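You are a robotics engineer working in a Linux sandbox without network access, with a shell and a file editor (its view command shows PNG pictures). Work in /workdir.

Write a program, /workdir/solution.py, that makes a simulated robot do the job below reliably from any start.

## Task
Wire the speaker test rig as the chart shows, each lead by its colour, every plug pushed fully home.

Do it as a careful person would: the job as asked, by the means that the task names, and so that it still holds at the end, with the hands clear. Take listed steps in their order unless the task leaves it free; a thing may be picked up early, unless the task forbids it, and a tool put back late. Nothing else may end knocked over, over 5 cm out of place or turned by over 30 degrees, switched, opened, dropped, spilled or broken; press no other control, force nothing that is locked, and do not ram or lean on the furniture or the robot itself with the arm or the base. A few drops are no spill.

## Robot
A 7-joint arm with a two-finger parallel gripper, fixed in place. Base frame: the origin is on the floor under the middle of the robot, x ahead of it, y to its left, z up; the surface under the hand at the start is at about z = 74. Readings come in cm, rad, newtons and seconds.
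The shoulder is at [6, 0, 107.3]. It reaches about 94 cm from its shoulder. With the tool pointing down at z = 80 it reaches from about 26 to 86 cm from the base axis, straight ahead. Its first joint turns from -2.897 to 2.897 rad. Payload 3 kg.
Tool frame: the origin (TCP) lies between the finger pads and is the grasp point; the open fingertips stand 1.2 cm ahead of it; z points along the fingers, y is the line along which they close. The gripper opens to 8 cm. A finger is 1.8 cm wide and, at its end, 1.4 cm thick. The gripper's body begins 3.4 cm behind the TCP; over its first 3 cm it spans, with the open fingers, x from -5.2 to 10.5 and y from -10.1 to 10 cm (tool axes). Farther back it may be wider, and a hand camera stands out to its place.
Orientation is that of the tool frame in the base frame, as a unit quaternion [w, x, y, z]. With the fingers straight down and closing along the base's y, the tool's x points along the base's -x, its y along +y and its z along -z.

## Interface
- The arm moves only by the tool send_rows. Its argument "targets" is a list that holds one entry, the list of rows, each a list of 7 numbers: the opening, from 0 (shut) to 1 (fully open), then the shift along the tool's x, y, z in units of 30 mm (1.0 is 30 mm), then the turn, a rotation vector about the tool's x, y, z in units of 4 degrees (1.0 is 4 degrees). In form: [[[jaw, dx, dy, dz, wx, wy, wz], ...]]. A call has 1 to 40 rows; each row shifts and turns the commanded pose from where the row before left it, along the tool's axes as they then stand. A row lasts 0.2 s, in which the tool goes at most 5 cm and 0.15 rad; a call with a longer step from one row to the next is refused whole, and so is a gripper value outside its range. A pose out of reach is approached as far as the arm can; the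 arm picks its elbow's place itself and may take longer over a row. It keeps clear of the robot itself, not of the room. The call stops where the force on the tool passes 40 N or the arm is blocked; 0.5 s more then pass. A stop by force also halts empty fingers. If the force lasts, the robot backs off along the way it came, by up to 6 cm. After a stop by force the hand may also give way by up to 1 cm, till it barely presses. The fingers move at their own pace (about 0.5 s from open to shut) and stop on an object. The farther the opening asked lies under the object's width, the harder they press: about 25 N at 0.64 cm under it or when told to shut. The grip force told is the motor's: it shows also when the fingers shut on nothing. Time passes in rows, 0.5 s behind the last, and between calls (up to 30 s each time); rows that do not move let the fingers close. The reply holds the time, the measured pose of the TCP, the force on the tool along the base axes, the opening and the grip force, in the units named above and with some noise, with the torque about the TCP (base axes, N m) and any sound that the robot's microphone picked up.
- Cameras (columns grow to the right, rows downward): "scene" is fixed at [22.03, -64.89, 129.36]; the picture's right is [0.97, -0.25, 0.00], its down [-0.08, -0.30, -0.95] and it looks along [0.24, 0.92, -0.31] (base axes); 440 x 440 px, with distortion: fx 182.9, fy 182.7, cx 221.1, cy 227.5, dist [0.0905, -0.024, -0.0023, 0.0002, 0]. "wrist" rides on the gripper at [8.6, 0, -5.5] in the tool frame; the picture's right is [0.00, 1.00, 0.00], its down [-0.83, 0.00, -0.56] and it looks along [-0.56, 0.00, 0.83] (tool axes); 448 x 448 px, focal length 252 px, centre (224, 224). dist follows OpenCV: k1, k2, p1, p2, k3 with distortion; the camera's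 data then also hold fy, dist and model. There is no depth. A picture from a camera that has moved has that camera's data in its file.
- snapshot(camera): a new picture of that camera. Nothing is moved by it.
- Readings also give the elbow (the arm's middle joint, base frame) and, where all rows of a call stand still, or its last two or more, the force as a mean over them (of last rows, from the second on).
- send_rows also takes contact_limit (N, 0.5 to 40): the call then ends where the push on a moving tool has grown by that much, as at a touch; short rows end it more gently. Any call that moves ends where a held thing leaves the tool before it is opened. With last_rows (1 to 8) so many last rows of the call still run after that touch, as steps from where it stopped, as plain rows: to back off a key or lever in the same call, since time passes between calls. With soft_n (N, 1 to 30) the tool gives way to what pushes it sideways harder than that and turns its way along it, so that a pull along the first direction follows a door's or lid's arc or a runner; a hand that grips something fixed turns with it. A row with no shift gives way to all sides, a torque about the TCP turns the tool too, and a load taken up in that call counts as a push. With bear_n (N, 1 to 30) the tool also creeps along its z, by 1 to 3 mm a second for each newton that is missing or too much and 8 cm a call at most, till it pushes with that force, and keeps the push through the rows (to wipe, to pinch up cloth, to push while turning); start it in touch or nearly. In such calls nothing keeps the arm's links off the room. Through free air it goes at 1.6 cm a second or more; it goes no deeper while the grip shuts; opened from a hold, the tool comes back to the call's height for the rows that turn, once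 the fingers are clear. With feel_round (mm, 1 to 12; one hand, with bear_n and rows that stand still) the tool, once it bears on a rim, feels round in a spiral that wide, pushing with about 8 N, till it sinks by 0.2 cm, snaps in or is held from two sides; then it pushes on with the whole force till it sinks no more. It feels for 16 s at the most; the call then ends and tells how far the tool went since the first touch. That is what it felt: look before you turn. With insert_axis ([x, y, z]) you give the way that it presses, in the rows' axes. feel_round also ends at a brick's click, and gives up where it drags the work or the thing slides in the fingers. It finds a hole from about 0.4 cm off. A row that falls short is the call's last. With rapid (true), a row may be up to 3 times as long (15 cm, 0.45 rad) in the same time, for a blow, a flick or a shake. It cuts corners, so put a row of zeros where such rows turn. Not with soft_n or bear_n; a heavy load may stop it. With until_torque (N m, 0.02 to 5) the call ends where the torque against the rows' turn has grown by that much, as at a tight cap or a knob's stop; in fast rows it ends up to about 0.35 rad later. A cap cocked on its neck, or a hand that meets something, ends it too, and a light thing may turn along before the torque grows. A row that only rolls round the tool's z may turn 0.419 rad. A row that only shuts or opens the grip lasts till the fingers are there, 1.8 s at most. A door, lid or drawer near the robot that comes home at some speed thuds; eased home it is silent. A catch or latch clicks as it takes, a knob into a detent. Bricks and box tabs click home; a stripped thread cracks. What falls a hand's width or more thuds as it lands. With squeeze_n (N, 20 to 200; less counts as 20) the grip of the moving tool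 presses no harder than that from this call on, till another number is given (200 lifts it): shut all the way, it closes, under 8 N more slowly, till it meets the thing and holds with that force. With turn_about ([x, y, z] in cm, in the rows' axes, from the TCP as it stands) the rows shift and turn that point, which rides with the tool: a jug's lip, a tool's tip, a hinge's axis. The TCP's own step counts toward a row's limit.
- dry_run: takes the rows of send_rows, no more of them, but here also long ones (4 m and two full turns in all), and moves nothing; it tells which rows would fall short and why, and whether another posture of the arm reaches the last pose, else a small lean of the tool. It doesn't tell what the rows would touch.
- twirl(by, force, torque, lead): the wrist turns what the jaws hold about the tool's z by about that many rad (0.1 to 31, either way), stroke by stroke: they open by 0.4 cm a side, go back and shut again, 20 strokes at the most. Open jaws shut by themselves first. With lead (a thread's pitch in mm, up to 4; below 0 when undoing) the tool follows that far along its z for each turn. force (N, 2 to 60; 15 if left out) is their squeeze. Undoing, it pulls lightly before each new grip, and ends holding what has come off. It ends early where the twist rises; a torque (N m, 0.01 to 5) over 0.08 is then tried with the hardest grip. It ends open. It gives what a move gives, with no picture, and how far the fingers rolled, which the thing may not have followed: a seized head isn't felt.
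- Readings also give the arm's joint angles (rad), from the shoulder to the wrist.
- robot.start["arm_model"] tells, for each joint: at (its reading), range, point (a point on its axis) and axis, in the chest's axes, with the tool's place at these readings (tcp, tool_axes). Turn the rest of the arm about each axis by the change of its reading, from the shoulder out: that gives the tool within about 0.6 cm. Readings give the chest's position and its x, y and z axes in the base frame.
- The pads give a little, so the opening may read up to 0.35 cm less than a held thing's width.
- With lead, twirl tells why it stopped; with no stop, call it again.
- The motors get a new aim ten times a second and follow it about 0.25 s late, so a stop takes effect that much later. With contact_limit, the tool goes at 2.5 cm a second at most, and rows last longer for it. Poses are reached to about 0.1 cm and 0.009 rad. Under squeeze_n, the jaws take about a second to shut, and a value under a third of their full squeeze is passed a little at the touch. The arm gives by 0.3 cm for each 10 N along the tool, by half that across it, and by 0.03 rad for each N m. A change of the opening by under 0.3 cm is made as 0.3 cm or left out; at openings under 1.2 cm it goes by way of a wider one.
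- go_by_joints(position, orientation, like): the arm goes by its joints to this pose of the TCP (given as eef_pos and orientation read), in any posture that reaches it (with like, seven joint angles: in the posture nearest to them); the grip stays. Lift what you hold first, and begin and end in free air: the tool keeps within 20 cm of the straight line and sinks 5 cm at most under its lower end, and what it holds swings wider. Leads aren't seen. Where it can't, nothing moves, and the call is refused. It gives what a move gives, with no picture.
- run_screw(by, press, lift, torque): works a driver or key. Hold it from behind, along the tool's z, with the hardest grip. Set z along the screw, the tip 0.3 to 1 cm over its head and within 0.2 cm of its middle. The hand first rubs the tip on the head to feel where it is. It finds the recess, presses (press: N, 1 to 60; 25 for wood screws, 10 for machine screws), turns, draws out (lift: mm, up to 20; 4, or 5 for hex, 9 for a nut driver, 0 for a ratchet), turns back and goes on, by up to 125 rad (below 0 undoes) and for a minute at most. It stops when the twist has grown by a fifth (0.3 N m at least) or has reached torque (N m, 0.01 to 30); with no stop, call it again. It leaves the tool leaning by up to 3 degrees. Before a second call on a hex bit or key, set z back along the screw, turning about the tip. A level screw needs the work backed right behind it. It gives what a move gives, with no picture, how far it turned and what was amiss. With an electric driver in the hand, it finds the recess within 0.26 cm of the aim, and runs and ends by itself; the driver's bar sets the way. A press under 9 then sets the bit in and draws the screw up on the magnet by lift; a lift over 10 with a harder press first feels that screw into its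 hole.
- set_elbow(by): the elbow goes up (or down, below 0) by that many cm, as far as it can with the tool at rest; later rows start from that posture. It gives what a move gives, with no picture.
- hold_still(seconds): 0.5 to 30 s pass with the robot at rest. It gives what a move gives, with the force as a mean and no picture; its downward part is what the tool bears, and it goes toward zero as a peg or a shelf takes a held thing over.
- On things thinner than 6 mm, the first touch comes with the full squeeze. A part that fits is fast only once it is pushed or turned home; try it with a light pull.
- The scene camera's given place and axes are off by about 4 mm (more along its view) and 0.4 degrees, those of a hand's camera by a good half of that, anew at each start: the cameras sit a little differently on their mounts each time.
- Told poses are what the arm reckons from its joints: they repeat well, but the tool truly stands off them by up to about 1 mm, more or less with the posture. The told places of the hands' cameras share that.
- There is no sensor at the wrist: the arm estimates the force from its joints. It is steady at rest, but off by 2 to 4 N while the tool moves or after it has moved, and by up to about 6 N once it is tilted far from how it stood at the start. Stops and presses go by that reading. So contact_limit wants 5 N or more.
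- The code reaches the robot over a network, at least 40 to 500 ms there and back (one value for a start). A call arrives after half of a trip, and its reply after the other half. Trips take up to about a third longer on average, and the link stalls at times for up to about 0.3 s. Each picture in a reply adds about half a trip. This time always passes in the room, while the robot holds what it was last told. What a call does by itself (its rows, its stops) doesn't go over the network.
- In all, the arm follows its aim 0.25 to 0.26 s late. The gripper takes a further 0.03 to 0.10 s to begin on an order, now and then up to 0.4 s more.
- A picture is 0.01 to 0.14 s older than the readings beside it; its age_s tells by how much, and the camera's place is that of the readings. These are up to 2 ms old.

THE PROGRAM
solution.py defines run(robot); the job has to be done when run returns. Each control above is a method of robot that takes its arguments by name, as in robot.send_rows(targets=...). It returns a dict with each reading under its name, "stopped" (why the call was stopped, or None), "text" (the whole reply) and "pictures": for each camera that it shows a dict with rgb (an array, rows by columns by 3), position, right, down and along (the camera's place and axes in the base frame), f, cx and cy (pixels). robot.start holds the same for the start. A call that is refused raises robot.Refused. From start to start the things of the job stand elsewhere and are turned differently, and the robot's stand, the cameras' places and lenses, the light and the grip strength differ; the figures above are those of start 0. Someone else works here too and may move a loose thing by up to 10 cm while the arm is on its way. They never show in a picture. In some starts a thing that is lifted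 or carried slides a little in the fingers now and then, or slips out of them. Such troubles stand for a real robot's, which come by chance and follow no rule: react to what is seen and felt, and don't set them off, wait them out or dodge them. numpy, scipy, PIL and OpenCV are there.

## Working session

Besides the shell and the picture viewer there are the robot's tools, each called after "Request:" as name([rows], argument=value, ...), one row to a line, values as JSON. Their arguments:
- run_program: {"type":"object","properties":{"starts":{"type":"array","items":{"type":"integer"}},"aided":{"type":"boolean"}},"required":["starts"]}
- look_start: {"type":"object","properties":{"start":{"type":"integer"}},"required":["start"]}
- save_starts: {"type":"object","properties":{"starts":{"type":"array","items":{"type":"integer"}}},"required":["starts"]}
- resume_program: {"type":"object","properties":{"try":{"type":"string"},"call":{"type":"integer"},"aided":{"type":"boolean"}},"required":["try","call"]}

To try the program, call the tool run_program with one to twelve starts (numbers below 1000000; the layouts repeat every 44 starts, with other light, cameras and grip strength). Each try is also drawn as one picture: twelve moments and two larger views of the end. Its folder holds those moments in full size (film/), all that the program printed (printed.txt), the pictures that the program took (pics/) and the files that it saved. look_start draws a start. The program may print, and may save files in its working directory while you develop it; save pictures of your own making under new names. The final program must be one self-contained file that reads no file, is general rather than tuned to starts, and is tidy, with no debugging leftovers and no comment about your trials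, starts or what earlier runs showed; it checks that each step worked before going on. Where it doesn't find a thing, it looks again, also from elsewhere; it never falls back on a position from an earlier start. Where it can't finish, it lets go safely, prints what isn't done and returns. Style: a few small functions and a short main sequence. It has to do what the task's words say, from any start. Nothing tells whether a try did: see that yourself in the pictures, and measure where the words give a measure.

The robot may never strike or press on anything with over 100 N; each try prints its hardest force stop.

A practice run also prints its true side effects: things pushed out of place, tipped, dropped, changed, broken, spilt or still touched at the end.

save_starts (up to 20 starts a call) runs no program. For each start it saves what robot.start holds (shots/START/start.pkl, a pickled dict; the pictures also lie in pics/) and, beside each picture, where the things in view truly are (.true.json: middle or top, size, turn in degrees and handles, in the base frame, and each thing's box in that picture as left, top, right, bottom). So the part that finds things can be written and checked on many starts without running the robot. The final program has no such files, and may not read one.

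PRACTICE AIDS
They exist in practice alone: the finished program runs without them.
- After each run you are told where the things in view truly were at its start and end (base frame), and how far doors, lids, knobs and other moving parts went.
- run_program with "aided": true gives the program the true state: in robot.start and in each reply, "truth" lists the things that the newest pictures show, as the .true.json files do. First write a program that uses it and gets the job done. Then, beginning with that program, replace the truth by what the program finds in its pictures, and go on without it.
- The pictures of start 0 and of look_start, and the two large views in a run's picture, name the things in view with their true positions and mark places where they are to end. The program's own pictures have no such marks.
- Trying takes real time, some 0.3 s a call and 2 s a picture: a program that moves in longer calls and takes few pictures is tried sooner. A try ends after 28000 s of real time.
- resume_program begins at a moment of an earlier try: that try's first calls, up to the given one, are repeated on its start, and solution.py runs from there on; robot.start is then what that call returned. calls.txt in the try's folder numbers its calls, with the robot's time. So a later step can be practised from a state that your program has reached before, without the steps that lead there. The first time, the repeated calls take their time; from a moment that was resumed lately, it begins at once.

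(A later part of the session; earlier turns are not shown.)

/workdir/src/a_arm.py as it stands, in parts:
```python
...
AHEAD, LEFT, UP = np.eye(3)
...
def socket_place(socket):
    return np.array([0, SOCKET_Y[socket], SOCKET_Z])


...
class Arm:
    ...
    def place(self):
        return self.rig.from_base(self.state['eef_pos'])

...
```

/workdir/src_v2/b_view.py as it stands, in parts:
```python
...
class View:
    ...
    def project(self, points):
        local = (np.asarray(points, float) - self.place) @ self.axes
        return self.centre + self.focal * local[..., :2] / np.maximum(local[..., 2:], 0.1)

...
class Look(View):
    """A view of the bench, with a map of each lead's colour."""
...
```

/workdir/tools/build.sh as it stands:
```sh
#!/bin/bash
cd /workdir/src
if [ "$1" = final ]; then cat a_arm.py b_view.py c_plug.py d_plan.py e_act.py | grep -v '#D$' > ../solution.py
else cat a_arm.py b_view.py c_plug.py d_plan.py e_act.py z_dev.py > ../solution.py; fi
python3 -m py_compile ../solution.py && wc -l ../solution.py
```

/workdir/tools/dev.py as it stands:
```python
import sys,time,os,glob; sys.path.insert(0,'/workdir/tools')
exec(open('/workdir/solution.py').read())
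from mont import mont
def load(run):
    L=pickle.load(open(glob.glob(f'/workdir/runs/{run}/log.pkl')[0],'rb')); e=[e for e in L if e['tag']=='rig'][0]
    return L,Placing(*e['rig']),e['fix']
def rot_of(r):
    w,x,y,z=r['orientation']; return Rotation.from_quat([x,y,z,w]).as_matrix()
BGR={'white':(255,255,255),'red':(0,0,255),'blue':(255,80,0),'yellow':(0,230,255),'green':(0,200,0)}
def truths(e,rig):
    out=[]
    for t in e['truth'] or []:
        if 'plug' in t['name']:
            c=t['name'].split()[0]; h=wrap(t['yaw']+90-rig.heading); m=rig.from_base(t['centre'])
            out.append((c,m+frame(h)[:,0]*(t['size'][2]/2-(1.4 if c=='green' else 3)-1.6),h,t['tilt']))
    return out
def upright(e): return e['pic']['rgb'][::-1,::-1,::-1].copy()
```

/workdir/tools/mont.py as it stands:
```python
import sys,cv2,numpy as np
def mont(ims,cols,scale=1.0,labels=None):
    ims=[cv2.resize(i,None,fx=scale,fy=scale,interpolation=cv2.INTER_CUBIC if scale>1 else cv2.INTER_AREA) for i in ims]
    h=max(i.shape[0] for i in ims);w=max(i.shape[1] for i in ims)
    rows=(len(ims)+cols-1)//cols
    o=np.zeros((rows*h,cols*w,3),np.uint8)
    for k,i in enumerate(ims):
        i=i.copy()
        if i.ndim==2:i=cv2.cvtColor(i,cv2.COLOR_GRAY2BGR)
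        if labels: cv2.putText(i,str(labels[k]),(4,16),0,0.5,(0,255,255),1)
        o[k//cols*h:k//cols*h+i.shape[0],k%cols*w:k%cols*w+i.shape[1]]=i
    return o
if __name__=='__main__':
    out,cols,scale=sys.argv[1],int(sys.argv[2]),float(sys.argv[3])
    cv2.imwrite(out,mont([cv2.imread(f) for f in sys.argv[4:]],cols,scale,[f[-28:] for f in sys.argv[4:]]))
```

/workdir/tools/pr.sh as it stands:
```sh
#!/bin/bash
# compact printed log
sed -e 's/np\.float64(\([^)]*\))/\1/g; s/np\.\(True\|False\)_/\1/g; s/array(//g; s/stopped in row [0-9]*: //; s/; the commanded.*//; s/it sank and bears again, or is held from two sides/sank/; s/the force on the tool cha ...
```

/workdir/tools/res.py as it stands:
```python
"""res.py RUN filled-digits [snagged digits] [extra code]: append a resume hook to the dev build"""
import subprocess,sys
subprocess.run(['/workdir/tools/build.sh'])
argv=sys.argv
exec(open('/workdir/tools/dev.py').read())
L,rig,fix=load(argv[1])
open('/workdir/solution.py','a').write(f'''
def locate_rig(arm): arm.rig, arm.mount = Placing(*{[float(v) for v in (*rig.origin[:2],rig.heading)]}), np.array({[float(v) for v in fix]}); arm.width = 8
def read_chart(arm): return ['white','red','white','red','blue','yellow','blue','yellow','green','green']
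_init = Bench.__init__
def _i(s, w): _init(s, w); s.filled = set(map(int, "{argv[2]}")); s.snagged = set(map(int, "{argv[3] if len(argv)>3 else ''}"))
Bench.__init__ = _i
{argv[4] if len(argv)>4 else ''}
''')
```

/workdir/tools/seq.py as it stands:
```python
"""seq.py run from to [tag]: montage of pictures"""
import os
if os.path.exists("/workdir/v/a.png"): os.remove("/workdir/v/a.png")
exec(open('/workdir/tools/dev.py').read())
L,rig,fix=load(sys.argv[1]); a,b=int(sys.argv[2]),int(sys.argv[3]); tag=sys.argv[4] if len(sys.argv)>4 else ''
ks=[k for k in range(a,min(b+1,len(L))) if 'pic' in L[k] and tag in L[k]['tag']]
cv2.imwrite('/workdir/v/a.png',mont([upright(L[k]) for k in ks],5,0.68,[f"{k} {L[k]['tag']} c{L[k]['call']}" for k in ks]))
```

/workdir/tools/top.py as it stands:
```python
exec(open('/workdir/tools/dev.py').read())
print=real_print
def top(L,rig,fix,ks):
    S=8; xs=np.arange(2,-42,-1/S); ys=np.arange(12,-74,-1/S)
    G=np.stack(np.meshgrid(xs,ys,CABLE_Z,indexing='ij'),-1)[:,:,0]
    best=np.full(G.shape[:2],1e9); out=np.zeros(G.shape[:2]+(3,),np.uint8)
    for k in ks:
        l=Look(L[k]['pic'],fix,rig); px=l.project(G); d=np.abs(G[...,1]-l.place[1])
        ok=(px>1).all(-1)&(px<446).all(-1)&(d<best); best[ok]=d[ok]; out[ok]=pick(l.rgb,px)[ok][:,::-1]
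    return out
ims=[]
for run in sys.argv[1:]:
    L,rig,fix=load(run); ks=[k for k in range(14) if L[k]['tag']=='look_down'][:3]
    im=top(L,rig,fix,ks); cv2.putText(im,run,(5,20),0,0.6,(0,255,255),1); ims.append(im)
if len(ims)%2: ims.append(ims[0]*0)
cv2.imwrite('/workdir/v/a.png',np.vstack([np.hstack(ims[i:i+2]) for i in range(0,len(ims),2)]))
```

Request:
run_program(starts=[33,34,35,37,38,39,40,41,42,43,45,61])

```text
start 33: the program ran to its end; ended at 875 s after 473 calls; force stops 0; side effects: none; picture: runs/021_start33/film.png
truly, at the start (base frame, cm): white lead middle [46.8, -13.6, 74.3]; white plug middle [55.3, -5.2, 74.7], turned -51.0 degrees; white plug middle [59.8, -10.6, 74.7], turned -51.0 degrees; red lead middle [46.8, 11.4, 74.3]; red plug middle [59.3, 14.5, 74.7], turned -92.0 degrees; red plug middle [59.1, 7.5, 74.7], turned -92.0 degrees; blue lead middle [41.5, -29.4, 74.3]; blue plug middle [54.4, -29.8, 74.7], turned -108.0 degrees; blue plug middle [52.2, -36.5, 74.7], turned -108.0 degrees; yellow lead middle [38.0, -21.7, 74.4]; yellow plug middle [50.6, -18.4, 74.7], turned -90.0 degrees; yellow plug middle [50.2, -25.4, 74.7], turned -91.0 degrees; green lead middle [44.5, -50.8, 74.3]; green plug middle [54.1, -43.4, 74.7], turned -69.0 degrees; green plug middle [56.6, -50.0, 74.7], turned -69.0 degrees
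truly, at the end (base frame, cm): white lead middle [51.5, 3.7, 76.2]; white plug middle [63.2, 11.0, 78.5], turned -90.0 degrees; white plug middle [63.2, -3.0, 78.5], turned -90.0 degrees; red lead middle [51.7, 0.8, 76.2]; red plug middle [63.2, 6.0, 78.5], turned -90.0 degrees; red plug middle [63.2, -7.5, 78.5], turned -90.0 degrees; blue lead middle [51.5, -22.6, 76.4]; blue plug middle [63.2, -14.5, 78.5], turned -90.0 degrees; blue plug middle [63.2, -28.0, 78.5], turned -90.0 degrees; yellow lead middle [51.5, -24.7, 76.3]; yellow plug middle [63.2, -19.0, 78.5], turned -90.0 degrees; yellow plug middle [63.2, -33.0, 78.5], turned -90.0 degrees; green lead middle [51.2, -46.8, 76.3]; green plug middle [62.4, -41.0, 78.5], turned -90.0 degrees; green plug middle [62.4, -52.5, 78.5], turned -90.0 degrees
truly, parts that move: door lever turns from 0 (shut) to 40 (open) degrees: -0 at the start, -0 to -0 on the way, -0 at the end
All ten plugs are home.
calls 472 pictures 94 time 871.2

start 34: the program ran to its end; ended at 719 s after 405 calls; force stops 0; side effects: none; picture: runs/021_start34/film.png
truly, at the start (base frame, cm): white lead middle [44.7, 28.9, 74.4]; red lead middle [37.5, 34.2, 74.3]; blue lead middle [57.1, 8.7, 74.3]; blue plug middle [67.4, 16.4, 74.7], turned -69.0 degrees; blue plug middle [69.9, 9.9, 74.7], turned -69.0 degrees; yellow lead middle [46.4, 19.3, 74.4]; yellow plug middle [57.8, 24.4, 74.7], turned -85.0 degrees; yellow plug middle [59.6, 17.8, 74.7], turned -79.0 degrees; green lead middle [71.8, 2.2, 74.3]; green plug middle [81.4, 9.7, 74.7], turned -69.0 degrees; green plug middle [83.9, 3.1, 74.7], turned -69.0 degrees
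truly, at the end (base frame, cm): white lead middle [46.9, 37.8, 77.1]; white plug middle [44.0, 52.4, 78.5], turned -45.0 degrees; white plug middle [53.9, 42.6, 78.5], turned -45.0 degrees; red lead middle [44.0, 35.7, 76.2]; red plug middle [47.5, 48.9, 78.5], turned -45.0 degrees; red plug middle [57.1, 39.4, 78.5], turned -45.0 degrees; blue lead middle [58.1, 21.6, 76.5]; yellow lead middle [60.6, 25.2, 77.4]; green lead middle [76.3, 3.1, 76.3]
truly, parts that move: door lever turns from 0 (shut) to 40 (open) degrees: -0 at the start, -0 to -0 on the way, -0 at the end
All ten plugs are home.
calls 404 pictures 70 time 715.4

start 35: the program ran to its end; ended at 662 s after 426 calls; force stops 0; side effects: none; picture: runs/021_start35/film.png
truly, at the start (base frame, cm): white lead middle [39.7, 28.2, 74.3]; white plug middle [42.4, 40.8, 74.7], turned -28.0 degrees; white plug middle [48.6, 37.5, 74.7], turned -28.0 degrees; red lead middle [27.5, 46.1, 74.3]; red plug middle [36.1, 55.7, 74.7], turned -58.0 degrees; red plug middle [39.9, 49.8, 74.7], turned -58.0 degrees; blue lead middle [61.6, 8.4, 74.3]; blue plug middle [67.8, 19.7, 74.7], turned -44.0 degrees; blue plug middle [72.8, 14.8, 74.7], turned -44.0 degrees; yellow lead middle [50.4, 18.0, 74.3]; yellow plug middle [54.9, 30.0, 74.7], turned -36.0 degrees; yellow plug middle [60.6, 25.9, 74.7], turned -36.0 degrees; green lead middle [69.2, -8.8, 74.3]; green plug middle [67.0, 3.1, 74.7], turned -6.0 degrees
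truly, at the end (base frame, cm): white lead middle [38.3, 41.7, 76.2]; white plug middle [40.5, 56.0, 78.5], turned -45.0 degrees; white plug middle [50.3, 46.1, 78.5], turned -45.0 degrees; red lead middle [39.6, 40.2, 76.5]; red plug middle [44.0, 52.5, 78.5], turned -45.0 degrees; red plug middle [53.5, 42.9, 78.5], turned -45.0 degrees; blue lead middle [54.7, 24.9, 76.4]; yellow lead middle [58.1, 21.5, 76.3]
All ten plugs are home.
calls 425 pictures 74 time 658.8

start 37: the program ran to its end; ended at 726 s after 479 calls; force stops 0; side effects: none; picture: runs/021_start37/film.png
truly, at the start (base frame, cm): white lead middle [43.7, 36.9, 74.3]; white plug middle [51.7, 47.0, 74.7], turned -54.0 degrees; white plug middle [55.8, 41.3, 74.7], turned -54.0 degrees; red lead middle [29.9, 48.1, 74.3]; red plug middle [38.6, 57.6, 74.7], turned -58.0 degrees; red plug middle [42.3, 51.7, 74.7], turned -58.0 degrees; blue lead middle [60.7, 6.0, 74.4]; blue plug middle [59.6, 18.8, 74.7], turned -10.0 degrees; blue plug middle [66.5, 17.6, 74.7], turned -11.0 degrees; yellow lead middle [47.3, 28.6, 74.3]; yellow plug middle [58.0, 35.7, 74.7], turned -72.0 degrees; yellow plug middle [60.1, 29.0, 74.7], turned -72.0 degrees; green lead middle [68.9, 5.3, 74.3]; green plug middle [76.0, 15.0, 74.7], turned -51.0 degrees; green plug middle [80.2, 9.5, 74.7], turned -54.0 degrees
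truly, at the end (base frame, cm): white lead middle [41.8, 45.3, 76.1]; white plug middle [44.0, 59.5, 78.5], turned -45.0 degrees; white plug middle [53.9, 49.6, 78.5], turned -45.0 degrees; red lead middle [43.1, 43.8, 76.4]; red plug middle [47.5, 56.0, 78.5], turned -45.0 degrees; red plug middle [57.1, 46.5, 78.5], turned -45.0 degrees; blue lead middle [58.0, 28.8, 76.4]; blue plug middle [62.0, 41.5, 78.5], turned -45.0 degrees; blue plug middle [71.6, 32.0, 78.5], turned -45.0 degrees; yellow lead middle [61.8, 25.0, 76.3]; yellow plug middle [65.2, 38.3, 78.5], turned -45.0 degrees; yellow plug middle [75.1, 28.4, 78.5], turned -45.0 degrees; green lead middle [76.3, 10.2, 76.3]; green plug middle [80.2, 22.2, 78.5], turned -45.0 degrees
All ten plugs are home.
calls 478 pictures 79 time 722.8

start 38: the program ran to its end; ended at 884 s after 491 calls; force stops 0; side effects: none; picture: runs/021_start38/film.png
truly, at the start (base frame, cm): white lead middle [34.2, 27.8, 74.3]; red lead middle [14.0, 41.9, 74.3]; red plug middle [23.2, 50.9, 74.7], turned -61.0 degrees; red plug middle [26.6, 44.8, 74.7], turned -61.0 degrees; blue lead middle [40.3, 12.0, 74.3]; blue plug middle [50.0, 19.7, 74.7], turned -67.0 degrees; blue plug middle [53.4, 13.9, 74.7], turned -68.0 degrees; yellow lead middle [33.3, 19.2, 74.4]; yellow plug middle [42.7, 29.6, 74.7], turned -48.0 degrees; yellow plug middle [44.6, 22.3, 74.7], turned -52.0 degrees; green lead middle [52.5, -3.1, 74.3]; green plug middle [57.5, 8.0, 74.7], turned -41.0 degrees; green plug middle [62.7, 3.4, 74.7], turned -41.0 degrees
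truly, at the end (base frame, cm): white lead middle [29.1, 45.2, 77.0]; red lead middle [29.3, 43.2, 76.6]; blue lead middle [45.1, 30.1, 76.6]; yellow lead middle [47.6, 25.0, 76.4]; yellow plug middle [61.0, 28.4, 78.5], turned -45.0 degrees; green lead middle [62.3, 10.1, 76.3]; green plug middle [66.1, 22.2, 78.5], turned -44.0 degrees; green plug middle [74.2, 14.1, 78.5], turned -45.0 degrees; purple cloth middle [85.9, -4.6, 75.4], its own corners [[74.0, -9.3, 75.2], [83.4, -15.4, 74.1], [96.5, -7.9, 74.1], [84.4, 9.5, 74.1]], 34% lying open
truly, parts that move: door lever turns from 0 (shut) to 40 (open) degrees: -0 at the start, -0 to -0 on the way, -0 at the end
All ten plugs are home.
calls 490 pictures 102 time 879.8

start 39: the program ran to its end; ended at 913 s after 490 calls; force stops 0; side effects: none; picture: runs/021_start39/film.png
truly, at the start (base frame, cm): white lead middle [40.1, 31.8, 74.3]; white plug middle [41.3, 44.2, 74.7], turned -21.0 degrees; white plug middle [48.0, 42.5, 74.7], turned -25.0 degrees; red lead middle [24.6, 44.3, 74.3]; red plug middle [33.5, 53.6, 74.7], turned -59.0 degrees; red plug middle [37.1, 47.6, 74.7], turned -59.0 degrees; blue lead middle [57.2, 18.2, 74.3]; blue plug middle [65.8, 27.7, 74.7], turned -58.0 degrees; blue plug middle [69.6, 21.8, 74.7], turned -58.0 degrees; yellow lead middle [44.1, 30.8, 74.4]; yellow plug middle [53.3, 39.7, 74.7], turned -63.0 degrees; yellow plug middle [56.7, 33.6, 74.7], turned -58.0 degrees; green lead middle [67.7, -0.3, 74.3]; green plug middle [68.9, 11.8, 74.7], turned -23.0 degrees; green plug middle [75.4, 9.1, 74.7], turned -23.0 degrees
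truly, at the end (base frame, cm): white lead middle [38.3, 48.8, 76.4]; white plug middle [40.5, 63.1, 78.5], turned -45.0 degrees; white plug middle [50.3, 53.2, 78.5], turned -45.0 degrees; red lead middle [39.7, 47.2, 76.6]; red plug middle [44.0, 59.5, 78.5], turned -45.0 degrees; red plug middle [53.5, 50.0, 78.5], turned -45.0 degrees; blue lead middle [54.7, 32.1, 76.3]; blue plug middle [58.5, 45.0, 78.5], turned -45.0 degrees; blue plug middle [68.0, 35.5, 78.5], turned -45.0 degrees; yellow lead middle [58.9, 28.1, 76.3]; yellow plug middle [61.7, 41.8, 78.5], turned -45.0 degrees; yellow plug middle [71.6, 32.0, 78.5], turned -45.0 degrees; green lead middle [72.8, 13.8, 76.3]; green plug middle [76.7, 25.7, 78.5], turned -45.0 degrees; green plug middle [84.8, 17.6, 78.5], turned -45.0 degrees
All ten plugs are home.
calls 489 pictures 82 time 908.9

start 40: the program ran to its end; ended at 753 s after 404 calls; force stops 0; side effects: none; picture: runs/021_start40/film.png
truly, at the start (base frame, cm): white lead middle [42.4, -4.4, 74.3]; white plug middle [55.1, -6.5, 74.7], turned -115.0 degrees; white plug middle [52.1, -12.9, 74.7], turned -115.0 degrees; red lead middle [47.1, 8.4, 74.3]; red plug middle [59.9, 10.1, 74.7], turned -98.0 degrees; red plug middle [58.9, 3.2, 74.7], turned -98.0 degrees; blue lead middle [45.5, -30.9, 74.3]; blue plug middle [57.8, -34.6, 74.7], turned -123.0 degrees; blue plug middle [54.0, -40.5, 74.7], turned -123.0 degrees; yellow lead middle [43.1, -27.7, 74.4]; yellow plug middle [53.8, -20.7, 74.7], turned -72.0 degrees; yellow plug middle [56.1, -27.4, 74.7], turned -76.0 degrees; green lead middle [42.3, -58.6, 74.3]; green plug middle [49.9, -49.2, 74.7], turned -56.0 degrees; green plug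 middle [53.9, -55.0, 74.7], turned -56.0 degrees
truly, at the end (base frame, cm): white lead middle [51.5, 2.7, 76.5]; white plug middle [63.2, 11.0, 78.5], turned -90.0 degrees; white plug middle [63.2, -3.0, 78.5], turned -90.0 degrees; red lead middle [51.5, 0.5, 76.3]; red plug middle [63.2, 6.0, 78.5], turned -90.0 degrees; red plug middle [63.2, -7.5, 78.5], turned -90.0 degrees; blue lead middle [51.3, -20.9, 76.4]; blue plug middle [63.2, -14.5, 78.5], turned -90.0 degrees; blue plug middle [63.2, -28.0, 78.5], turned -90.0 degrees; yellow lead middle [51.4, -26.0, 76.3]; yellow plug middle [63.2, -19.0, 78.5], turned -90.0 degrees; yellow plug middle [63.2, -33.0, 78.5], turned -90.0 degrees; green lead middle [51.2, -46.8, 76.3]; green plug middle [62.4, -41.0, 78.5], turned -90.0 degrees; green plug middle [62.4, -52.5, 78.5], turned -89.0 degrees
All ten plugs are home.
calls 403 pictures 68 time 747.9

start 41: the program ran to its end; ended at 875 s after 468 calls; force stops 0; side effects: none; picture: runs/021_start41/film.png
truly, at the start (base frame, cm): white lead middle [39.8, 41.0, 74.3]; white plug middle [49.6, 49.4, 74.7], turned -66.0 degrees; white plug middle [52.5, 43.0, 74.7], turned -66.0 degrees; red lead middle [28.2, 41.7, 74.3]; red plug middle [33.7, 53.3, 74.7], turned -41.0 degrees; red plug middle [39.0, 48.7, 74.7], turned -41.0 degrees; blue lead middle [58.8, 11.3, 74.3]; blue plug middle [62.5, 23.6, 74.7], turned -33.0 degrees; blue plug middle [68.4, 19.8, 74.7], turned -33.0 degrees; yellow lead middle [49.5, 26.4, 74.3]; yellow plug middle [58.3, 35.8, 74.7], turned -59.0 degrees; yellow plug middle [61.9, 29.8, 74.7], turned -59.0 degrees; green lead middle [71.3, 2.8, 74.3]; green plug middle [76.5, 13.7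, 74.7], turned -43.0 degrees; green plug middle [81.7, 9.0, 74.7], turned -43.0 degrees
truly, at the end (base frame, cm): white lead middle [40.4, 48.3, 76.6]; white plug middle [40.5, 63.1, 78.5], turned -45.0 degrees; white plug middle [50.3, 53.2, 78.5], turned -45.0 degrees; red lead middle [40.9, 46.1, 76.3]; red plug middle [44.0, 59.5, 78.5], turned -45.0 degrees; red plug middle [53.5, 50.0, 78.5], turned -45.0 degrees; blue lead middle [55.7, 31.2, 76.4]; blue plug middle [58.5, 45.0, 78.5], turned -45.0 degrees; blue plug middle [68.0, 35.5, 78.5], turned -45.0 degrees; yellow lead middle [57.1, 30.0, 76.4]; yellow plug middle [61.7, 41.9, 78.5], turned -45.0 degrees; yellow plug middle [71.5, 32.0, 78.5], turned -45.0 degrees; green lead middle [72.8, 13.8, 76.4]; green plug middle [76.7, 25.7, 78.5], turned -45.0 degrees; green plug middle [84.8, 17.6, 78.5], turned -45.0 degrees
truly, parts that move: door lever turns from 0 (shut) to 40 (open) degrees: -0 at the start, -0 to -0 on the way, -0 at the end
All ten plugs are home.
calls 467 pictures 79 time 870.5

start 42: the program ran to its end; ended at 1266 s after 649 calls; force stops 0; side effects: none; picture: runs/021_start42/film.png
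truly, at the start (base frame, cm): white lead middle [40.3, -7.8, 74.3]; white plug middle [53.1, -6.4, 74.7], turned -100.0 degrees; white plug middle [51.9, -13.3, 74.7], turned -100.0 degrees; red lead middle [38.8, 8.9, 74.3]; red plug middle [51.4, 6.4, 74.7], turned -117.0 degrees; red plug middle [48.2, 0.1, 74.7], turned -117.0 degrees; blue lead middle [45.7, -37.1, 74.3]; blue plug middle [57.0, -31.1, 74.7], turned -78.0 degrees; blue plug middle [58.5, -37.9, 74.7], turned -78.0 degrees; yellow lead middle [39.5, -24.7, 74.3]; yellow plug middle [50.7, -18.3, 74.7], turned -76.0 degrees; yellow plug middle [52.4, -25.1, 74.7], turned -76.0 degrees; green lead middle [44.4, -55.5, 74.3]; green plug middle [53.2, -47.2, 74.7], turned -63.0 degrees; green plug middle [56.3, -53.4, 74.7], turned -63.0 degrees
truly, at the end (base frame, cm): white lead middle [51.5, 2.8, 76.4]; white plug middle [63.2, 11.0, 78.5], turned -90.0 degrees; white plug middle [63.2, -3.0, 78.5], turned -90.0 degrees; red lead middle [51.5, 0.7, 76.3]; red plug middle [63.2, 6.0, 78.5], turned -90.0 degrees
truly, parts that move: door lever turns from 0 (shut) to 40 (open) degrees: -0 at the start, -0 to -0 on the way, -0 at the end
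Not done: empty sockets: []; not surely home: [7]
calls 648 pictures 114 time 1261.9

start 43: the program ran to its end; ended at 737 s after 409 calls; force stops 0; side effects: none; picture: runs/021_start43/film.png
truly, at the start (base frame, cm): white lead middle [44.0, 25.3, 74.3]; white plug middle [47.4, 37.7, 74.7], turned -31.0 degrees; white plug middle [53.4, 34.1, 74.7], turned -31.0 degrees; red lead middle [30.9, 43.3, 74.3]; red plug middle [39.6, 52.7, 74.7], turned -59.0 degrees; red plug middle [43.3, 46.8, 74.7], turned -59.0 degrees; blue lead middle [61.6, 6.8, 74.3]; blue plug middle [67.5, 18.3, 74.7], turned -43.0 degrees; blue plug middle [72.6, 13.5, 74.7], turned -43.0 degrees; yellow lead middle [53.8, 15.2, 74.3]; yellow plug middle [58.7, 27.2, 74.7], turned -38.0 degrees; yellow plug middle [64.2, 22.8, 74.7], turned -38.0 degrees; green lead middle [77.8, -5.6, 74.3]; green plug middle [78.0, 6.5, 74.7], turned -18.0 degrees; green plug middle [84.7, 4.4, 74.7], turned -18.0 degrees
truly, at the end (base frame, cm): white lead middle [41.4, 38.4, 76.4]; white plug middle [44.0, 52.5, 78.5], turned -45.0 degrees; white plug middle [53.9, 42.6, 78.5], turned -45.0 degrees; red lead middle [42.8, 37.4, 76.2]; red plug middle [47.5, 48.9, 78.5], turned -45.0 degrees; red plug middle [57.1, 39.4, 78.5], turned -45.0 degrees; blue lead middle [59.6, 20.4, 76.4]; yellow lead middle [61.1, 18.8, 76.3]; green lead middle [76.3, 3.1, 76.3]
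All ten plugs are home.
calls 408 pictures 71 time 733.5

start 45: the program ran to its end; ended at 1256 s after 760 calls; force stops 0; side effects: none; picture: runs/021_start45/film.png
truly, at the start (base frame, cm): white lead middle [44.7, 14.7, 74.3]; white plug middle [51.9, 25.4, 74.7], turned -50.0 degrees; white plug middle [56.4, 20.0, 74.7], turned -50.0 degrees; red lead middle [40.4, 24.8, 74.3]; red plug middle [41.6, 37.6, 74.7], turned -21.0 degrees; red plug middle [48.1, 35.1, 74.7], turned -21.0 degrees; blue lead middle [58.6, 3.7, 74.3]; blue plug middle [66.6, 13.7, 74.7], turned -54.0 degrees; blue plug middle [70.7, 8.0, 74.7], turned -54.0 degrees; yellow lead middle [49.1, 12.1, 74.4]; yellow plug middle [55.3, 23.5, 74.7], turned -45.0 degrees; yellow plug middle [60.2, 18.5, 74.7], turned -45.0 degrees; green lead middle [76.8, -7.7, 74.3]; green plug middle [75.3, 4.3, 74.7], turned -10.0 degrees; green plug middle [82.2, 3.1, 74.7], turned -10.0 degrees
truly, at the end (base frame, cm): white lead middle [41.3, 33.7, 77.6]; white plug middle [40.4, 48.9, 78.5], turned -44.0 degrees; white plug middle [50.3, 38.9, 78.5], turned -44.0 degrees; red lead middle [40.0, 33.0, 76.7]; red plug middle [44.0, 45.4, 78.5], turned -45.0 degrees; blue lead middle [55.2, 17.4, 76.5]; yellow lead middle [53.4, 15.8, 75.7]; yellow plug middle [41.3, 28.8, 74.8], turned 36.0 degrees; green lead middle [72.8, -0.4, 76.3]
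truly, parts that move: door lever turns from 0 (shut) to 40 (open) degrees: -0 at the start, -0 to -0 on the way, -0 at the end
Not done: empty sockets: [5]; not surely home: []
calls 759 pictures 149 time 1252.8

start 61: the program ran to its end; ended at 696 s after 442 calls; force stops 0; side effects: none; picture: runs/021_start61/film.png
truly, at the start (base frame, cm): white lead middle [36.8, 20.6, 74.3]; white plug middle [41.0, 32.8, 74.7], turned -35.0 degrees; white plug middle [46.7, 28.8, 74.7], turned -35.0 degrees; red lead middle [26.7, 30.5, 74.3]; red plug middle [31.1, 42.6, 74.7], turned -36.0 degrees; red plug middle [36.8, 38.5, 74.7], turned -36.0 degrees; blue lead middle [59.6, 5.7, 74.3]; blue plug middle [65.1, 17.3, 74.7], turned -41.0 degrees; blue plug middle [70.4, 12.7, 74.7], turned -41.0 degrees; yellow lead middle [42.6, 9.8, 74.3]; yellow plug middle [48.9, 21.1, 74.7], turned -45.0 degrees; yellow plug middle [53.8, 16.1, 74.7], turned -45.0 degrees; green lead middle [70.9, -3.6, 74.3]; green plug middle [72.7, 8.4, 74.7], turned -25.0 degrees; green plug middle [79.0, 5.4, 74.7], turned -25.0 degrees
truly, at the end (base frame, cm): white lead middle [38.3, 34.7, 76.4]; white plug middle [40.4, 48.9, 78.5], turned -45.0 degrees; white plug middle [50.3, 39.0, 78.5], turned -45.0 degrees; red lead middle [39.7, 32.9, 76.4]; red plug middle [44.0, 45.4, 78.5], turned -45.0 degrees; red plug middle [53.5, 35.9, 78.5], turned -45.0 degrees; blue lead middle [56.7, 16.5, 76.5]; blue plug middle [58.5, 30.9, 78.5], turned -45.0 degrees; blue plug middle [68.0, 21.3, 78.5], turned -45.0 degrees; yellow lead middle [57.8, 14.8, 76.5]; yellow plug middle [61.7, 27.7, 78.5], turned -45.0 degrees; yellow plug middle [71.6, 17.8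, 78.5], turned -45.0 degrees; green lead middle [72.9, -0.5, 76.3]; green plug middle [76.7, 11.6, 78.5], turned -44.0 degrees; green plug middle [84.8, 3.5, 78.5], turned -45.0 degrees; purple cloth middle [96.5, -15.2, 75.4], its own corners [[84.6, -19.9, 75.2], [94.0, -26.0, 74.1], [107.1, -18.5, 74.1], [95.0, -1.1, 74.1]], 34% lying open
All ten plugs are home.
calls 441 pictures 78 time 692.7
```

```bash
cd /workdir; python3 tools/sum.py 021
```

```text
# 021_start33 0  28 0.07 | order 3157980246
   42 yellow 5 [-14.3 -29.5 74.7 -0.6 1.1 -1.8] cost 0.18 at [-0.5 0. 1.4] head -1 tilt 15 w 3.0 side 0.0 fit | short 0.13 | opening 1.32  | held [ 0.46 -0.14 -1.68 0.23 -13.2 -0.31] 0.82  front -13.7 | feel [1.47 0.03 0.13] sank | push 26.9, past home -0.61 | gap 5 yellow 1.03  0.81  | push 27.6, past home 0.04 | gap 5 yellow 0.07
   81 white 2 [ -4.8 -21.5 74.7 -12.1 1.5 -3.7] cost 1.34 at [-1.3 -0.2 1.4] head 18 tilt 26 w 3.6 side -2.2 fit | short 0.02 | opening 1.30  | held [ 0.99 -0.14 -2.27 -0.02 -25.48 -0.01] 0.64  front -25.5 | feel [ 2.08 -0.07 0.08] sank | push 25.8, past home 0.58 | gap 2 white 0.02  0.84 
   87 blue 4 [-10.5 -40.7 74.7 -19.7 0.3 -4.6] cost 1.70 at [-0.5 0.2 1. ] head 10 tilt 15 w 3.6 side 0.0 fit | short 0.09 | opening 1.32  | held [ 0.49 -0.07 -1.2 -0.08 -12.54 0.02] 0.83  front -13.0 | feel [ 1.32 -0.04 -0.24] sank | push 27.0, past home -0.92 | gap 4 blue 1.20  0.80  | push 28.3, past home 0.02 | gap 4 blue 0.14 
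   final 0.05 0.05 0.05 0.08 0.10 0.08 0.06 0.06 0.08 0.07 ['All ten plugs are home.', 'calls 472 pictures 94 time 871.2']
# 021_start34 2  29 0.14 | order 2310574689
   final 0.04 0.03 0.07 0.09 0.10 0.11 0.10 0.14 0.13 0.12 ['All ten plugs are home.', 'calls 404 pictures 70 time 715.4']
# 021_start35 0  29 0.15 | order 02311547689
   32 red 1 [-4.7 2.5 74.7 18.8 1.7 0.6] cost 1.58 at [-4.1 -0.2 0.6] head 26 tilt 8 w 2.2 side 1.0 SHIFT | short 0.11 | opening 0.28  | put down at [-15.1 3.3 75.4] | NOT PLUGGED
   final 0.06 0.07 0.09 0.12 0.13 0.13 0.15 0.12 0.14 0.11 ['All ten plugs are home.', 'calls 425 pictures 74 time 658.8']
# 021_start37 0  29 0.13 | order 027531446689
   53 blue 4 [-17.2 -39.1 74.6 30.8 -0. -1.3] cost 1.38 at [-4. -0. 0.8] head 33 tilt 8 w 2.2 side 0.0 SHIFT | short 0.07 | opening 0.29  | put down at [-25. -30.1 75.6] | NOT PLUGGED
   65 blue 6 [-15. -44.7 74.5 -49.5 0.3 6.4] cost 1.35 at [ 0.6 -0.2 1.1] head -50 tilt 15 w 2.3 side 0.0 SHIFT | short 0.01 | opening 1.34  | put down at [-15.4 -46.9 75.9] | NOT PLUGGED
   final 0.23 0.13 0.10 0.13 0.12 0.12 0.16 0.16 0.20 0.14 ['All ten plugs are home.', 'calls 478 pictures 79 time 722.8']
# 021_start38 2  29 0.14 | order 02311987654
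   50 red 1 [-11.7 -1.6 74.7 29.8 0.4 -1.8] cost 1.10 at [-0.5 -0. 0.9] head 45 tilt 15 w 3.5 side 0.0 fit | short 0.09 | opening 1.33  | held [ 1.21 -0.14 -1.44 0.04 -13.78 0.05] 0.83  front 7.7 | put down at [-14.5 0.4 75.7] | NOT PLUGGED
   final 0.05 0.04 0.06 0.01 0.01 -0.01 0.05 0.05 0.04 0.04 ['All ten plugs are home.', 'calls 490 pictures 102 time 879.8']
# 021_start39 1  29 0.12 | order 0274465531189
   35 blue 4 [ -8.7 -42.7 74.6 -13.5 0.8 4.1] cost 1.39 at [-4. -0.1 0.7] head -11 tilt 8 w 2.2 side 0.0 SHIFT | short 0.05 | opening 0.29  | put down at [-18. -43.8 75.5] | NOT PLUGGED
   51 yellow 5 [-10.6 -11.4 75. 65.3 0.1 -16.5] cost 0.34 at [-0.2 0.2 1. ] head 65 tilt 20 w 2.3 side 0.0 fit | short 0.04 | opening 1.34  | held [ -0.18 0.03 -1.09 -0.02 -34.02 0.04] 0.82  front -29.0 | put down at [-11.2 -19.2 75.8] | NOT PLUGGED
   68 red 1 [-12.6 -2.1 74.7 33. 0.3 -3.4] cost 1.51 at [-6.5 -0.2 0.6] head 34 tilt 8 w 2.2 side 0.0 SHIFT | short 0.10 | opening 0.30  | put down at [-21.5 -0.3 75.4] | NOT PLUGGED
   84 green 9 [-13.4 -63.2 74.7 -42.8 1.4 0.8] cost 0.00 at [-0.5 0. 1. ] head -43 tilt 15 w 3.0 side 0.0 fit | short 0.02 | opening 1.31  | held [ 0.4 0.06 -1.11 -0.04 -14.87 -0.02] 0.81  front -15.4 | feel [ 1.41 -0.03 0.01] sank | push 28.1, past home 0.05 | gap 9 green 0.29  0.79  | push 28.3, past home -0.24 | gap 9 green 0.18
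   final 0.03 0.03 0.05 0.08 0.08 0.05 0.08 0.13 0.14 0.17 ['All ten plugs are home.', 'calls 489 pictures 82 time 908.9']
# 021_start40 0  29 0.07 | order 3102547689
   26 white 0 [ -9.7 -17.2 74.8 -26.5 0.8 1.6] cost 1.34 at [-0.5 -0. 0.9] head 4 tilt 15 w 4.3 side 2.2 fit | short 0.12 | opening 1.33  | held [ 0.81 0.07 -1.38 -0. -13.61 0.02] 0.78  front -14.1 | feel [ 1.65 -0. 0.09] sank | push 27.6, past home 0.22 | gap 0 white 0.02  0.83 
   final 0.06 0.04 0.06 0.11 0.09 0.09 0.03 0.08 0.07 0.11 ['All ten plugs are home.', 'calls 403 pictures 68 time 747.9']
# 021_start41 0 ] 28 0.1 | order 1023335744689
   34 red 3 [-10.3 -12. 74.7 -34.3 1.8 1.9] cost 2.34 at [ 0.6 -0. 0.9] head -4 tilt 15 w 4.3 side 2.2 SHIFT | short 0.09 | opening 1.33  | put down at [-10.4 -18. 75.7] | NOT PLUGGED | [154] stop in ['withdraw']: contact | hooked [-10.2 -18. 84.8]
   38 red 3 [-10. -18.1 74.7 -24.1 1.7 -1.7] cost 1.74 at [-11.5 2.1 0.7] head -49 tilt 8 w 2.2 side 0.0 SHIFT | short 0.05 | opening 0.28  | put down at [-22.5 -21. 75.5] | NOT PLUGGED
   60 blue 4 [-14. -43.7 74.7 12.9 0.8 5.3] cost 1.38 at [-4. 0. 0.6] head 12 tilt 8 w 2.2 side 0.0 SHIFT | short 0.03 | opening 0.28  | put down at [-15. -36.7 75.4] | NOT PLUGGED
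   final 0.07 0.09 0.09 0.05 0.06 0.07 0.07 0.09 0.09 0.04 ['All ten plugs are home.', 'calls 467 pictures 79 time 870.5']
# 021_start42 0  29 0.16 | order 13000254677789
   26 white 0 [-11.8 -17.3 74.8 -11. 2.1 -3.3] cost 1.74 at [-10.2 -0.1 0.6] head -13 tilt 8 w 2.2 side 0.0 SHIFT | short 0.09 | opening 0.34  | put down at [-22.2 -11.4 75.4] | NOT PLUGGED
   30 white 0 [-12.9 -16. 74.8 -17.4 -0.5 2.2] cost 1.56 at [-9. -0.4 0.5] head -11 tilt 8 w 2.2 side 0.0 SHIFT | short 0.06 | opening 0.34  | put down at [-21. -11.3 75.4] | NOT PLUGGED
   66 yellow 7 [-10.4 -38.5 74.7 -35.3 -1.2 4.1] cost 0.91 at [-1.3 0. 0.9] head -25 tilt 15 w 3.3 side 0.0 fit | short 0.08 | opening 1.33  | held [ 1.32 -0.03 -1.42 0.32 -13.02 -0.11] 0.71  front 6.0 | put down at [-12.3 -43.5 75.7] | NOT PLUGGED | [359] stop in ['withdraw']: contact | hooked [ -9.7 -43. 90. ]
   71 yellow 7 [-10.6 -42. 74.7 -38.2 1.6 -1.5] cost 0.02 at [-0.5 -0. 0.9] head -38 tilt 15 w 3.0 side 0.0 fit | short 0.05 | opening 1.33  | held [ 0.25 -0.05 -1.1 0.1 -14.82 -0.13] 0.66  front -6.3 | feel [0.15 0.23 0.55]  | held [ 0.54 -0.08 -0.92 0.06 -28.05 0.04] 0.8  front -5.5 | feel [0.44 0.41 0.37]  | held [ 1.11 -0.15 -0
   final 0.07 0.07 0.13 0.10 0.08 0.06 0.15 0.28 0.05 0.04 0.08 0.07 0.09 0.09 0.07 0.07 0.10 0.30 0.08 0.07 0.07 0.09 0.07 0.07 0.09 0.08 0.10 0.31 0.11 0.08 0.08 0.09 0.07 0.09 0.10 0.09 0.10 0.32 0.05 0.07 ['Not done: empty sockets: []; not surely home: [7]', 'calls 648 pictures 114 time 1261.9']
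# 021_start43 0 ] 28 0.1 | order 3102574689
   final 0.06 0.10 0.12 0.12 0.11 0.11 0.09 0.06 0.08 0.12 ['All ten plugs are home.', 'calls 408 pictures 71 time 733.5']
# 021_start45 0  28 0.21 | order 13024677755555589555555
   55 yellow 7 [-14.5 -27.2 74.7 -53.8 -0.3 5.7] cost 1.38 at [-3.9 0.2 0.6] head -61 tilt 8 w 2.2 side 0.0 SHIFT | short 0.05 | opening 0.43  | put down at [-14.9 -31. 75.4] | NOT PLUGGED
   59 yellow 7 [-13.8 -30.1 74.7 -51.7 -0.2 5.7] cost 1.14 at [0.6 0. 0.9] head -52 tilt 15 w 3.0 side 0.0 SHIFT | short 0.05 | opening 1.33  | put down at [-10.4 -33.1 75.7] | NOT PLUGGED
   69 yellow 5 [ -7.9 -15.3 74.7 7.1 -1.2 0.5] cost 1.62 at [-8.3 -2.9 1.5] head 66 tilt 8 w 2.2 side 0.0 SHIFT | short 0.04 | opening 0.29  | put down at [-19.3 -25.2 76.3] | NOT PLUGGED
   73 yellow 5 [-12.1 -16.5 74.9 39.7 -2.3 -7.5] cost 1.44 at [-4.9 -0.1 0.9] head 45 tilt 8 w 2.2 side 0.0 SHIFT | short 0.10 | opening 0.29  | put down at [-19.9 -23.6 75.7] | [368] stop in ['put_down', 'shift']: contact | NOT PLUGGED
   77 yellow 5 [-13.3 -17. 75. 46.7 -5.7 -7.6] cost 1.41 at [-7.9 0.2 0.8] head 46 tilt 8 w 2.2 side 0.0 SHIFT | short 0.13 | opening 0.29  | [391] stop in ['lift_out']: contact | [393] stop in ['lift_out']: contact | [396] stop in ['lift_out']: contact | NOT PLUGGED
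   84 yellow 5 [-13.6 -16.3 74.8 54.6 -2.8 -5.1] cost 1.51 at [-6.1 0.3 1.5] head 46 tilt 8 w 2.2 side 0.0 SHIFT | short 0.09 | opening 0.32  | put down at [-20.1 -23. 76.3] | [417] stop in ['put_down', 'shift']: contact | NOT PLUGGED
   88 yellow 5 [-14. -16.3 74.8 60.1 -3.9 -6.8] cost 1.59 at [-8.9 1.4 1. ] head 52 tilt 8 w 2.2 side -1.0 SHIFT | short 0.11 | opening 0.26  | [440] stop in ['lift_out']: contact | [445] stop in ['lift_out']: contact | NOT PLUGGED
   95 yellow 5 [-14.1 -16.4 74.8 62.7 -4. -5.9] cost 1.50 at [-4.9 0.1 1. ] head 59 tilt 8 w 2.2 side 0.0 SHIFT | short 0.02 | opening 0.26  | put down at [-19.9 -23.3 75.8] | [467] stop in ['put_down', 'shift']: contact | NOT PLUGGED
   111 yellow 5 [-13.8 -16.2 74.8 65. -1. -7.5] cost 1.52 at [-7.9 1.6 1.4] head 38 tilt 8 w 2.2 side 0.0 SHIFT | short 0.10 | opening 0.29  | [560] stop in ['lift_out']: contact | [562] stop in ['lift_out']: contact | [565] stop in ['lift_out']: contact | NOT PLUGGED
   118 yellow 5 [-14.3 -16.1 74.9 73.2 -1.3 -7.2] cost 1.59 at [-5.1 0.2 1. ] head 65 tilt 8 w 2.2 side 0.0 SHIFT | short 0.04 | opening 0.32  | put down at [-20.1 -22.9 75.8] | [587] stop in ['put_down', 'shift']: contact | NOT PLUGGED
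   122 yellow 5 [-14.2 -16.6 74.7 70.3 -0.2 -4.3] cost 1.50 at [-8. 2.9 1.1] head 28 tilt 8 w 2.2 side -1.0 SHIFT | short 0.09 | opening 0.32  | [610] stop in ['lift_out']: contact | [615] stop in ['lift_out']: contact | NOT PLUGGED
   129 yellow 5 [-14.4 -16.1 74.8 74.5 0.3 -7.6] cost 1.52 at [-5.1 0.3 0.6] head 64 tilt 8 w 2.2 side 0.0 SHIFT | short 0.08 | opening 0.32  | put down at [-20.1 -22.8 75.4] | [637] stop in ['put_down', 'shift']: contact | NOT PLUGGED
   133 yellow 5 [-13.9 -16.3 74.7 69.9 0.3 -7.2] cost 1.46 at [-6.6 1.2 1.3] head 42 tilt 8 w 2.2 side 0.0 SHIFT | short 0.14 | opening 0.29  | [660] stop in ['lift_out']: contact | [662] stop in ['lift_out']: contact | [665] stop in ['lift_out']: contact | NOT PLUGGED
   140 yellow 5 [-14.3 -15.8 74.9 86.5 -2.1 -6.8] cost 1.66 at [-4.8 0.2 0.9] head 68 tilt 8 w 2.2 side 0.0 SHIFT | short 0.09 | opening 0.00  | NOT PLUGGED |Not done: empty sockets: [5]; not surely home: []
   final 0.08 0.05 0.17 0.07 0.10 0.57(0.03) 0.10 0.12 0.08 0.12 0.07 0.06 0.18 0.09 0.12 0.60(0.03) 0.13 0.13 0.13 0.14 0.08 0.08 0.17 0.07 0.11 0.59(0.03) 0.11 0.13 0.10 0.15 0.08 0.09 0.17 0.07 0.08 0.56(0.03) 0.08 0.13 0.11 0.15 ['Not done: empty sockets: [5]; not surely home: []', 'calls 759 pictures 149 time 1252.8']
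# 021_start61 2  29 0.12 | order 0231469875
   37 red 1 [-12.3 1.8 74.8 33.6 0.4 0.4] cost 0.00 at [-0.5 0. 0.9] head 34 tilt 15 w 3.0 side 0.0 fit | short 0.10 | opening 1.33  | held [ 0.54 -0.15 -1.31 0.23 -14.27 -0.12] 0.79  front -14.8 | feel [ 1.98 -0.07 -0. ] sank | push 26.2, past home 0.30 | gap 1 red 0.30  0.75  | push 25.4, past home 0.36 | gap 1 red 0.31  0.74  | 
   final 0.04 0.06 0.05 0.05 0.07 0.08 0.09 0.12 0.15 0.08 ['All ten plugs are home.', 'calls 441 pictures 78 time 692.7']
```

```bash
cd /workdir && bash tools/pr.sh 021_start42 | awk '/^==/{p=($3=="yellow"&&$4==7)} p' | grep -v "above\|short\|opening" | cut -c1-130; bash tools/pr.sh 021_start42 | tail -50 | grep "gap 7\|push"; cat > /tmp/z.py <<'E'
exec(open('/workdir/tools/dev.py').read())
L,rig,fix=load('021_start42'); ims=[];lab=[]
for k in [k for k in range(64,84) if L[k]['tag'] in('plug_in','make_sure')]:
    ims.append(cv2.resize(upright(L[k])[40:264,112:336],None,fx=2,fy=2,interpolation=cv2.INTER_CUBIC)); lab.append(f"{k} {L[k]['tag']}")
ks=sorted([k for k in range(len(L)-8,len(L))],key=lambda k:abs(Look(L[k]['pic'],fix,rig).place[1]+44))[:2]
for k in ks:
    l=Look(L[k]['pic'],fix,rig); u,v=(447-l.project(socket_place(7)-1.6*AHEAD)).astype(int)
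    ims.append(cv2.resize(upright(L[k])[max(0,v-56):v+56,u-56:u+56],(448,448),interpolation=cv2.INTER_CUBIC)); lab.append(f'{k}')
cv2.imwrite('/workdir/v/a.png',mont(ims,5,0.68,lab))
E
python3 /tmp/z.py
```

```text
== 66 yellow 7 [-10.4 -38.5 74.7 -35.3 -1.2 4.1] cost 0.91 at [-1.3 0. 0.9] head -25 tilt 15 w 3.3 side 0.0 fit
 held [ 1.32 -0.03 -1.42 0.32 -13.02 -0.11] 0.71 guess [ 0.98 -0. -1.3 0. -15. 0. ] front 6.0
 put down at [-12.3 -43.5 75.7]
 NOT PLUGGED
 [359] stop in ['move', 'creep', 'withdraw', 'work_on']: contact
 hooked [ -9.7 -43. 90. ]
== 71 yellow 7 [-10.6 -42. 74.7 -38.2 1.6 -1.5] cost 0.02 at [-0.5 -0. 0.9] head -38 tilt 15 w 3.0 side 0.0 fit
 held [ 0.25 -0.05 -1.1 0.1 -14.82 -0.13] 0.66 guess [ 0.24 0. -1.04 0. -15. 0. ] front -6.3
 hole [ 0. -0.02 0. ]
 feel [0.15 0.23 0.55] None
 held [ 0.54 -0.08 -0.92 0.06 -28.05 0.04] 0.8 guess [ 0.29 -0.05 -0.88 0. -6.32 0. ] front -5.5
 hole [0. 0. 0.02]
 feel [0.44 0.41 0.37] None
 held [ 1.11 -0.15 -0.89 -0.01 -22.66 0.03] 0.86 guess [ 0.7 -0.08 -0.45 0. -9.05 0. ] front -7.2
 hole [0. 0. 0.03]
 feel [1.12 0.6 0.37] None
 push 9.0, past home 0.83
 depth [3.83 0.66 0.53] None
 [413] stop in ['move', 'creep', 'let_go', 'work_on']: contact
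 gap 7 yellow 0.21 share 0.04 dy -0.00 pitch 0 roll -1 1
 [415] stop in ['move', 'creep', 'withdraw', 'work_on']: contact
 hooked [ -2.7 -42.8 82. ]
 [418] stop in ['move', 'creep', 'withdraw', 'work_on']: contact
 hooked [ -2.6 -42.2 86.4]
== 82 yellow 7 [ -4.9 -43.2 74.8 -18.9 1.1 0.1] cost 0.18 at [-0.5 -0. 0.9] head -19 tilt 20 w 2.3 side 0.0 fit
 held [ 0.36 -0.06 -1.34 0. -19.34 -0. ] 0.81 guess [ 0.12 0. -1.11 0. -20. 0. ] front -19.8
 hole [ 0. -0.02 0.02]
 feel [ 2.02 -0.01 0.01] sank
 push 25.4, past home -0.02
 depth [ 2.98 -0.06 -0.05] None
 gap 7 yellow 0.27 share 0.83 dy -0.06 pitch -0 roll -1 1
 push 25.1, past home 0.73
 gap 7 yellow 0.28 share 0.83 dy -0.04 pitch -0 roll -1 2
 push 26.1, past home -0.14
 gap 7 yellow 0.30 share 0.82 dy -0.03 pitch -0 roll -1 2
 push 25.5, past home -0.17
 gap 7 yellow 0.31 share 0.83 dy -0.03 pitch -0 roll 2 2
 push 25.6, past home 0.52
 gap 7 yellow 0.32 share 0.81 dy -0.01 pitch -0 roll 1 2
```

View /workdir/v/a.png

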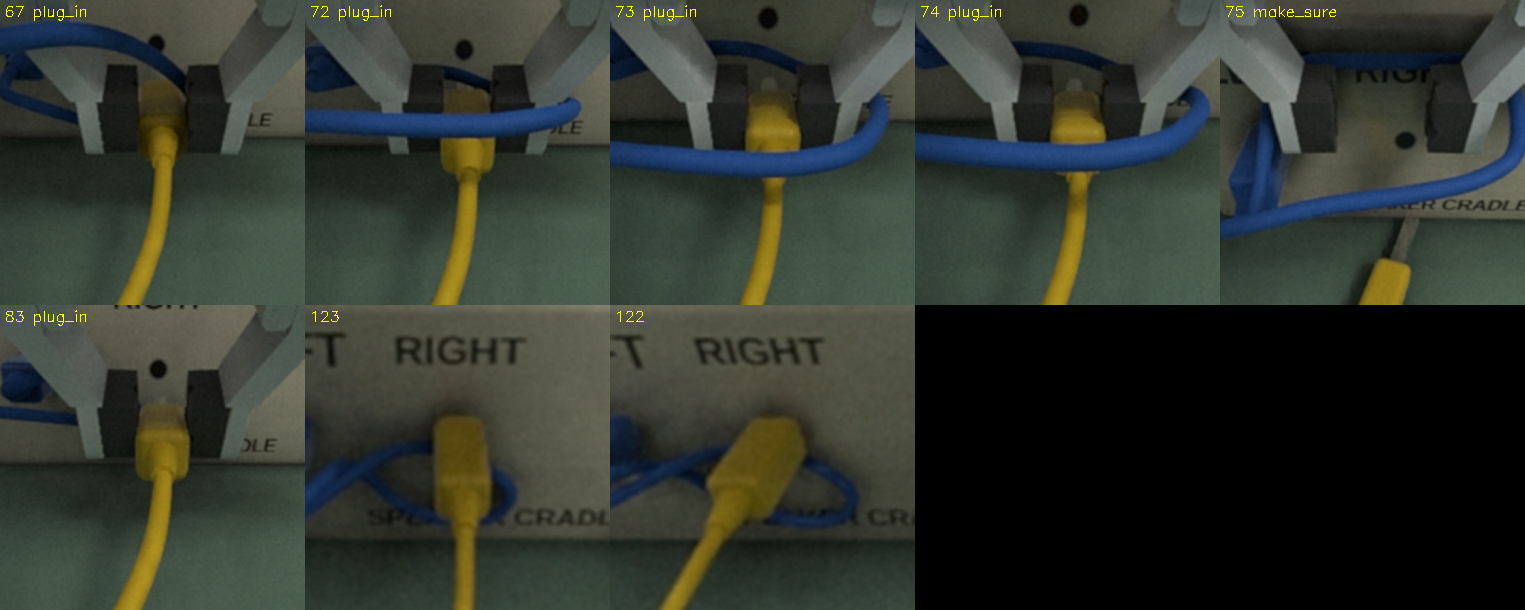

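```bash
cd /workdir && python3 tools/res.py 021_start42 0123456789 "" "
def wire_up(arm, bench):
    arm.travel([-8, -44, 90], frame(0, 20)); arm.look()
    for t in arm.robot.last['truth']:
        if 'plug' in t['name']: real_print(t['name'], arm.rig.from_base(t['centre']).round(2))
    arm.travel([-5, -48, 83], frame(20, 10)); arm.look()
    arm.travel([-5, -44, 84], frame(0, -10)); arm.look()
    arm.travel([-3, -44, 86], frame(0, -20)); arm.look()
"; tail -4 runs/021_start42/calls.txt; python3 tools/top.py 021_start45 021_start42 && cp v/a.png /tmp/a0.png; python3 tools/seq.py 021_start45 13 73 look_down;  python3 -c "
import cv2,numpy as np
A=[cv2.imread(f) for f in ('/tmp/a0.png','/workdir/v/a.png')]; w=max(a.shape[1] for a in A)
cv2.imwrite('/workdir/v/a.png',np.vstack([np.pad(a,((0,0),(0,w-a.shape[1]),(0,0))) for a in A]))"
```

```text
1145 ../solution.py
646 1259.9 s snapshot
647 1261.9 s go_by_joints
648 1262.4 s snapshot
649 1265.8 s send_rows
```

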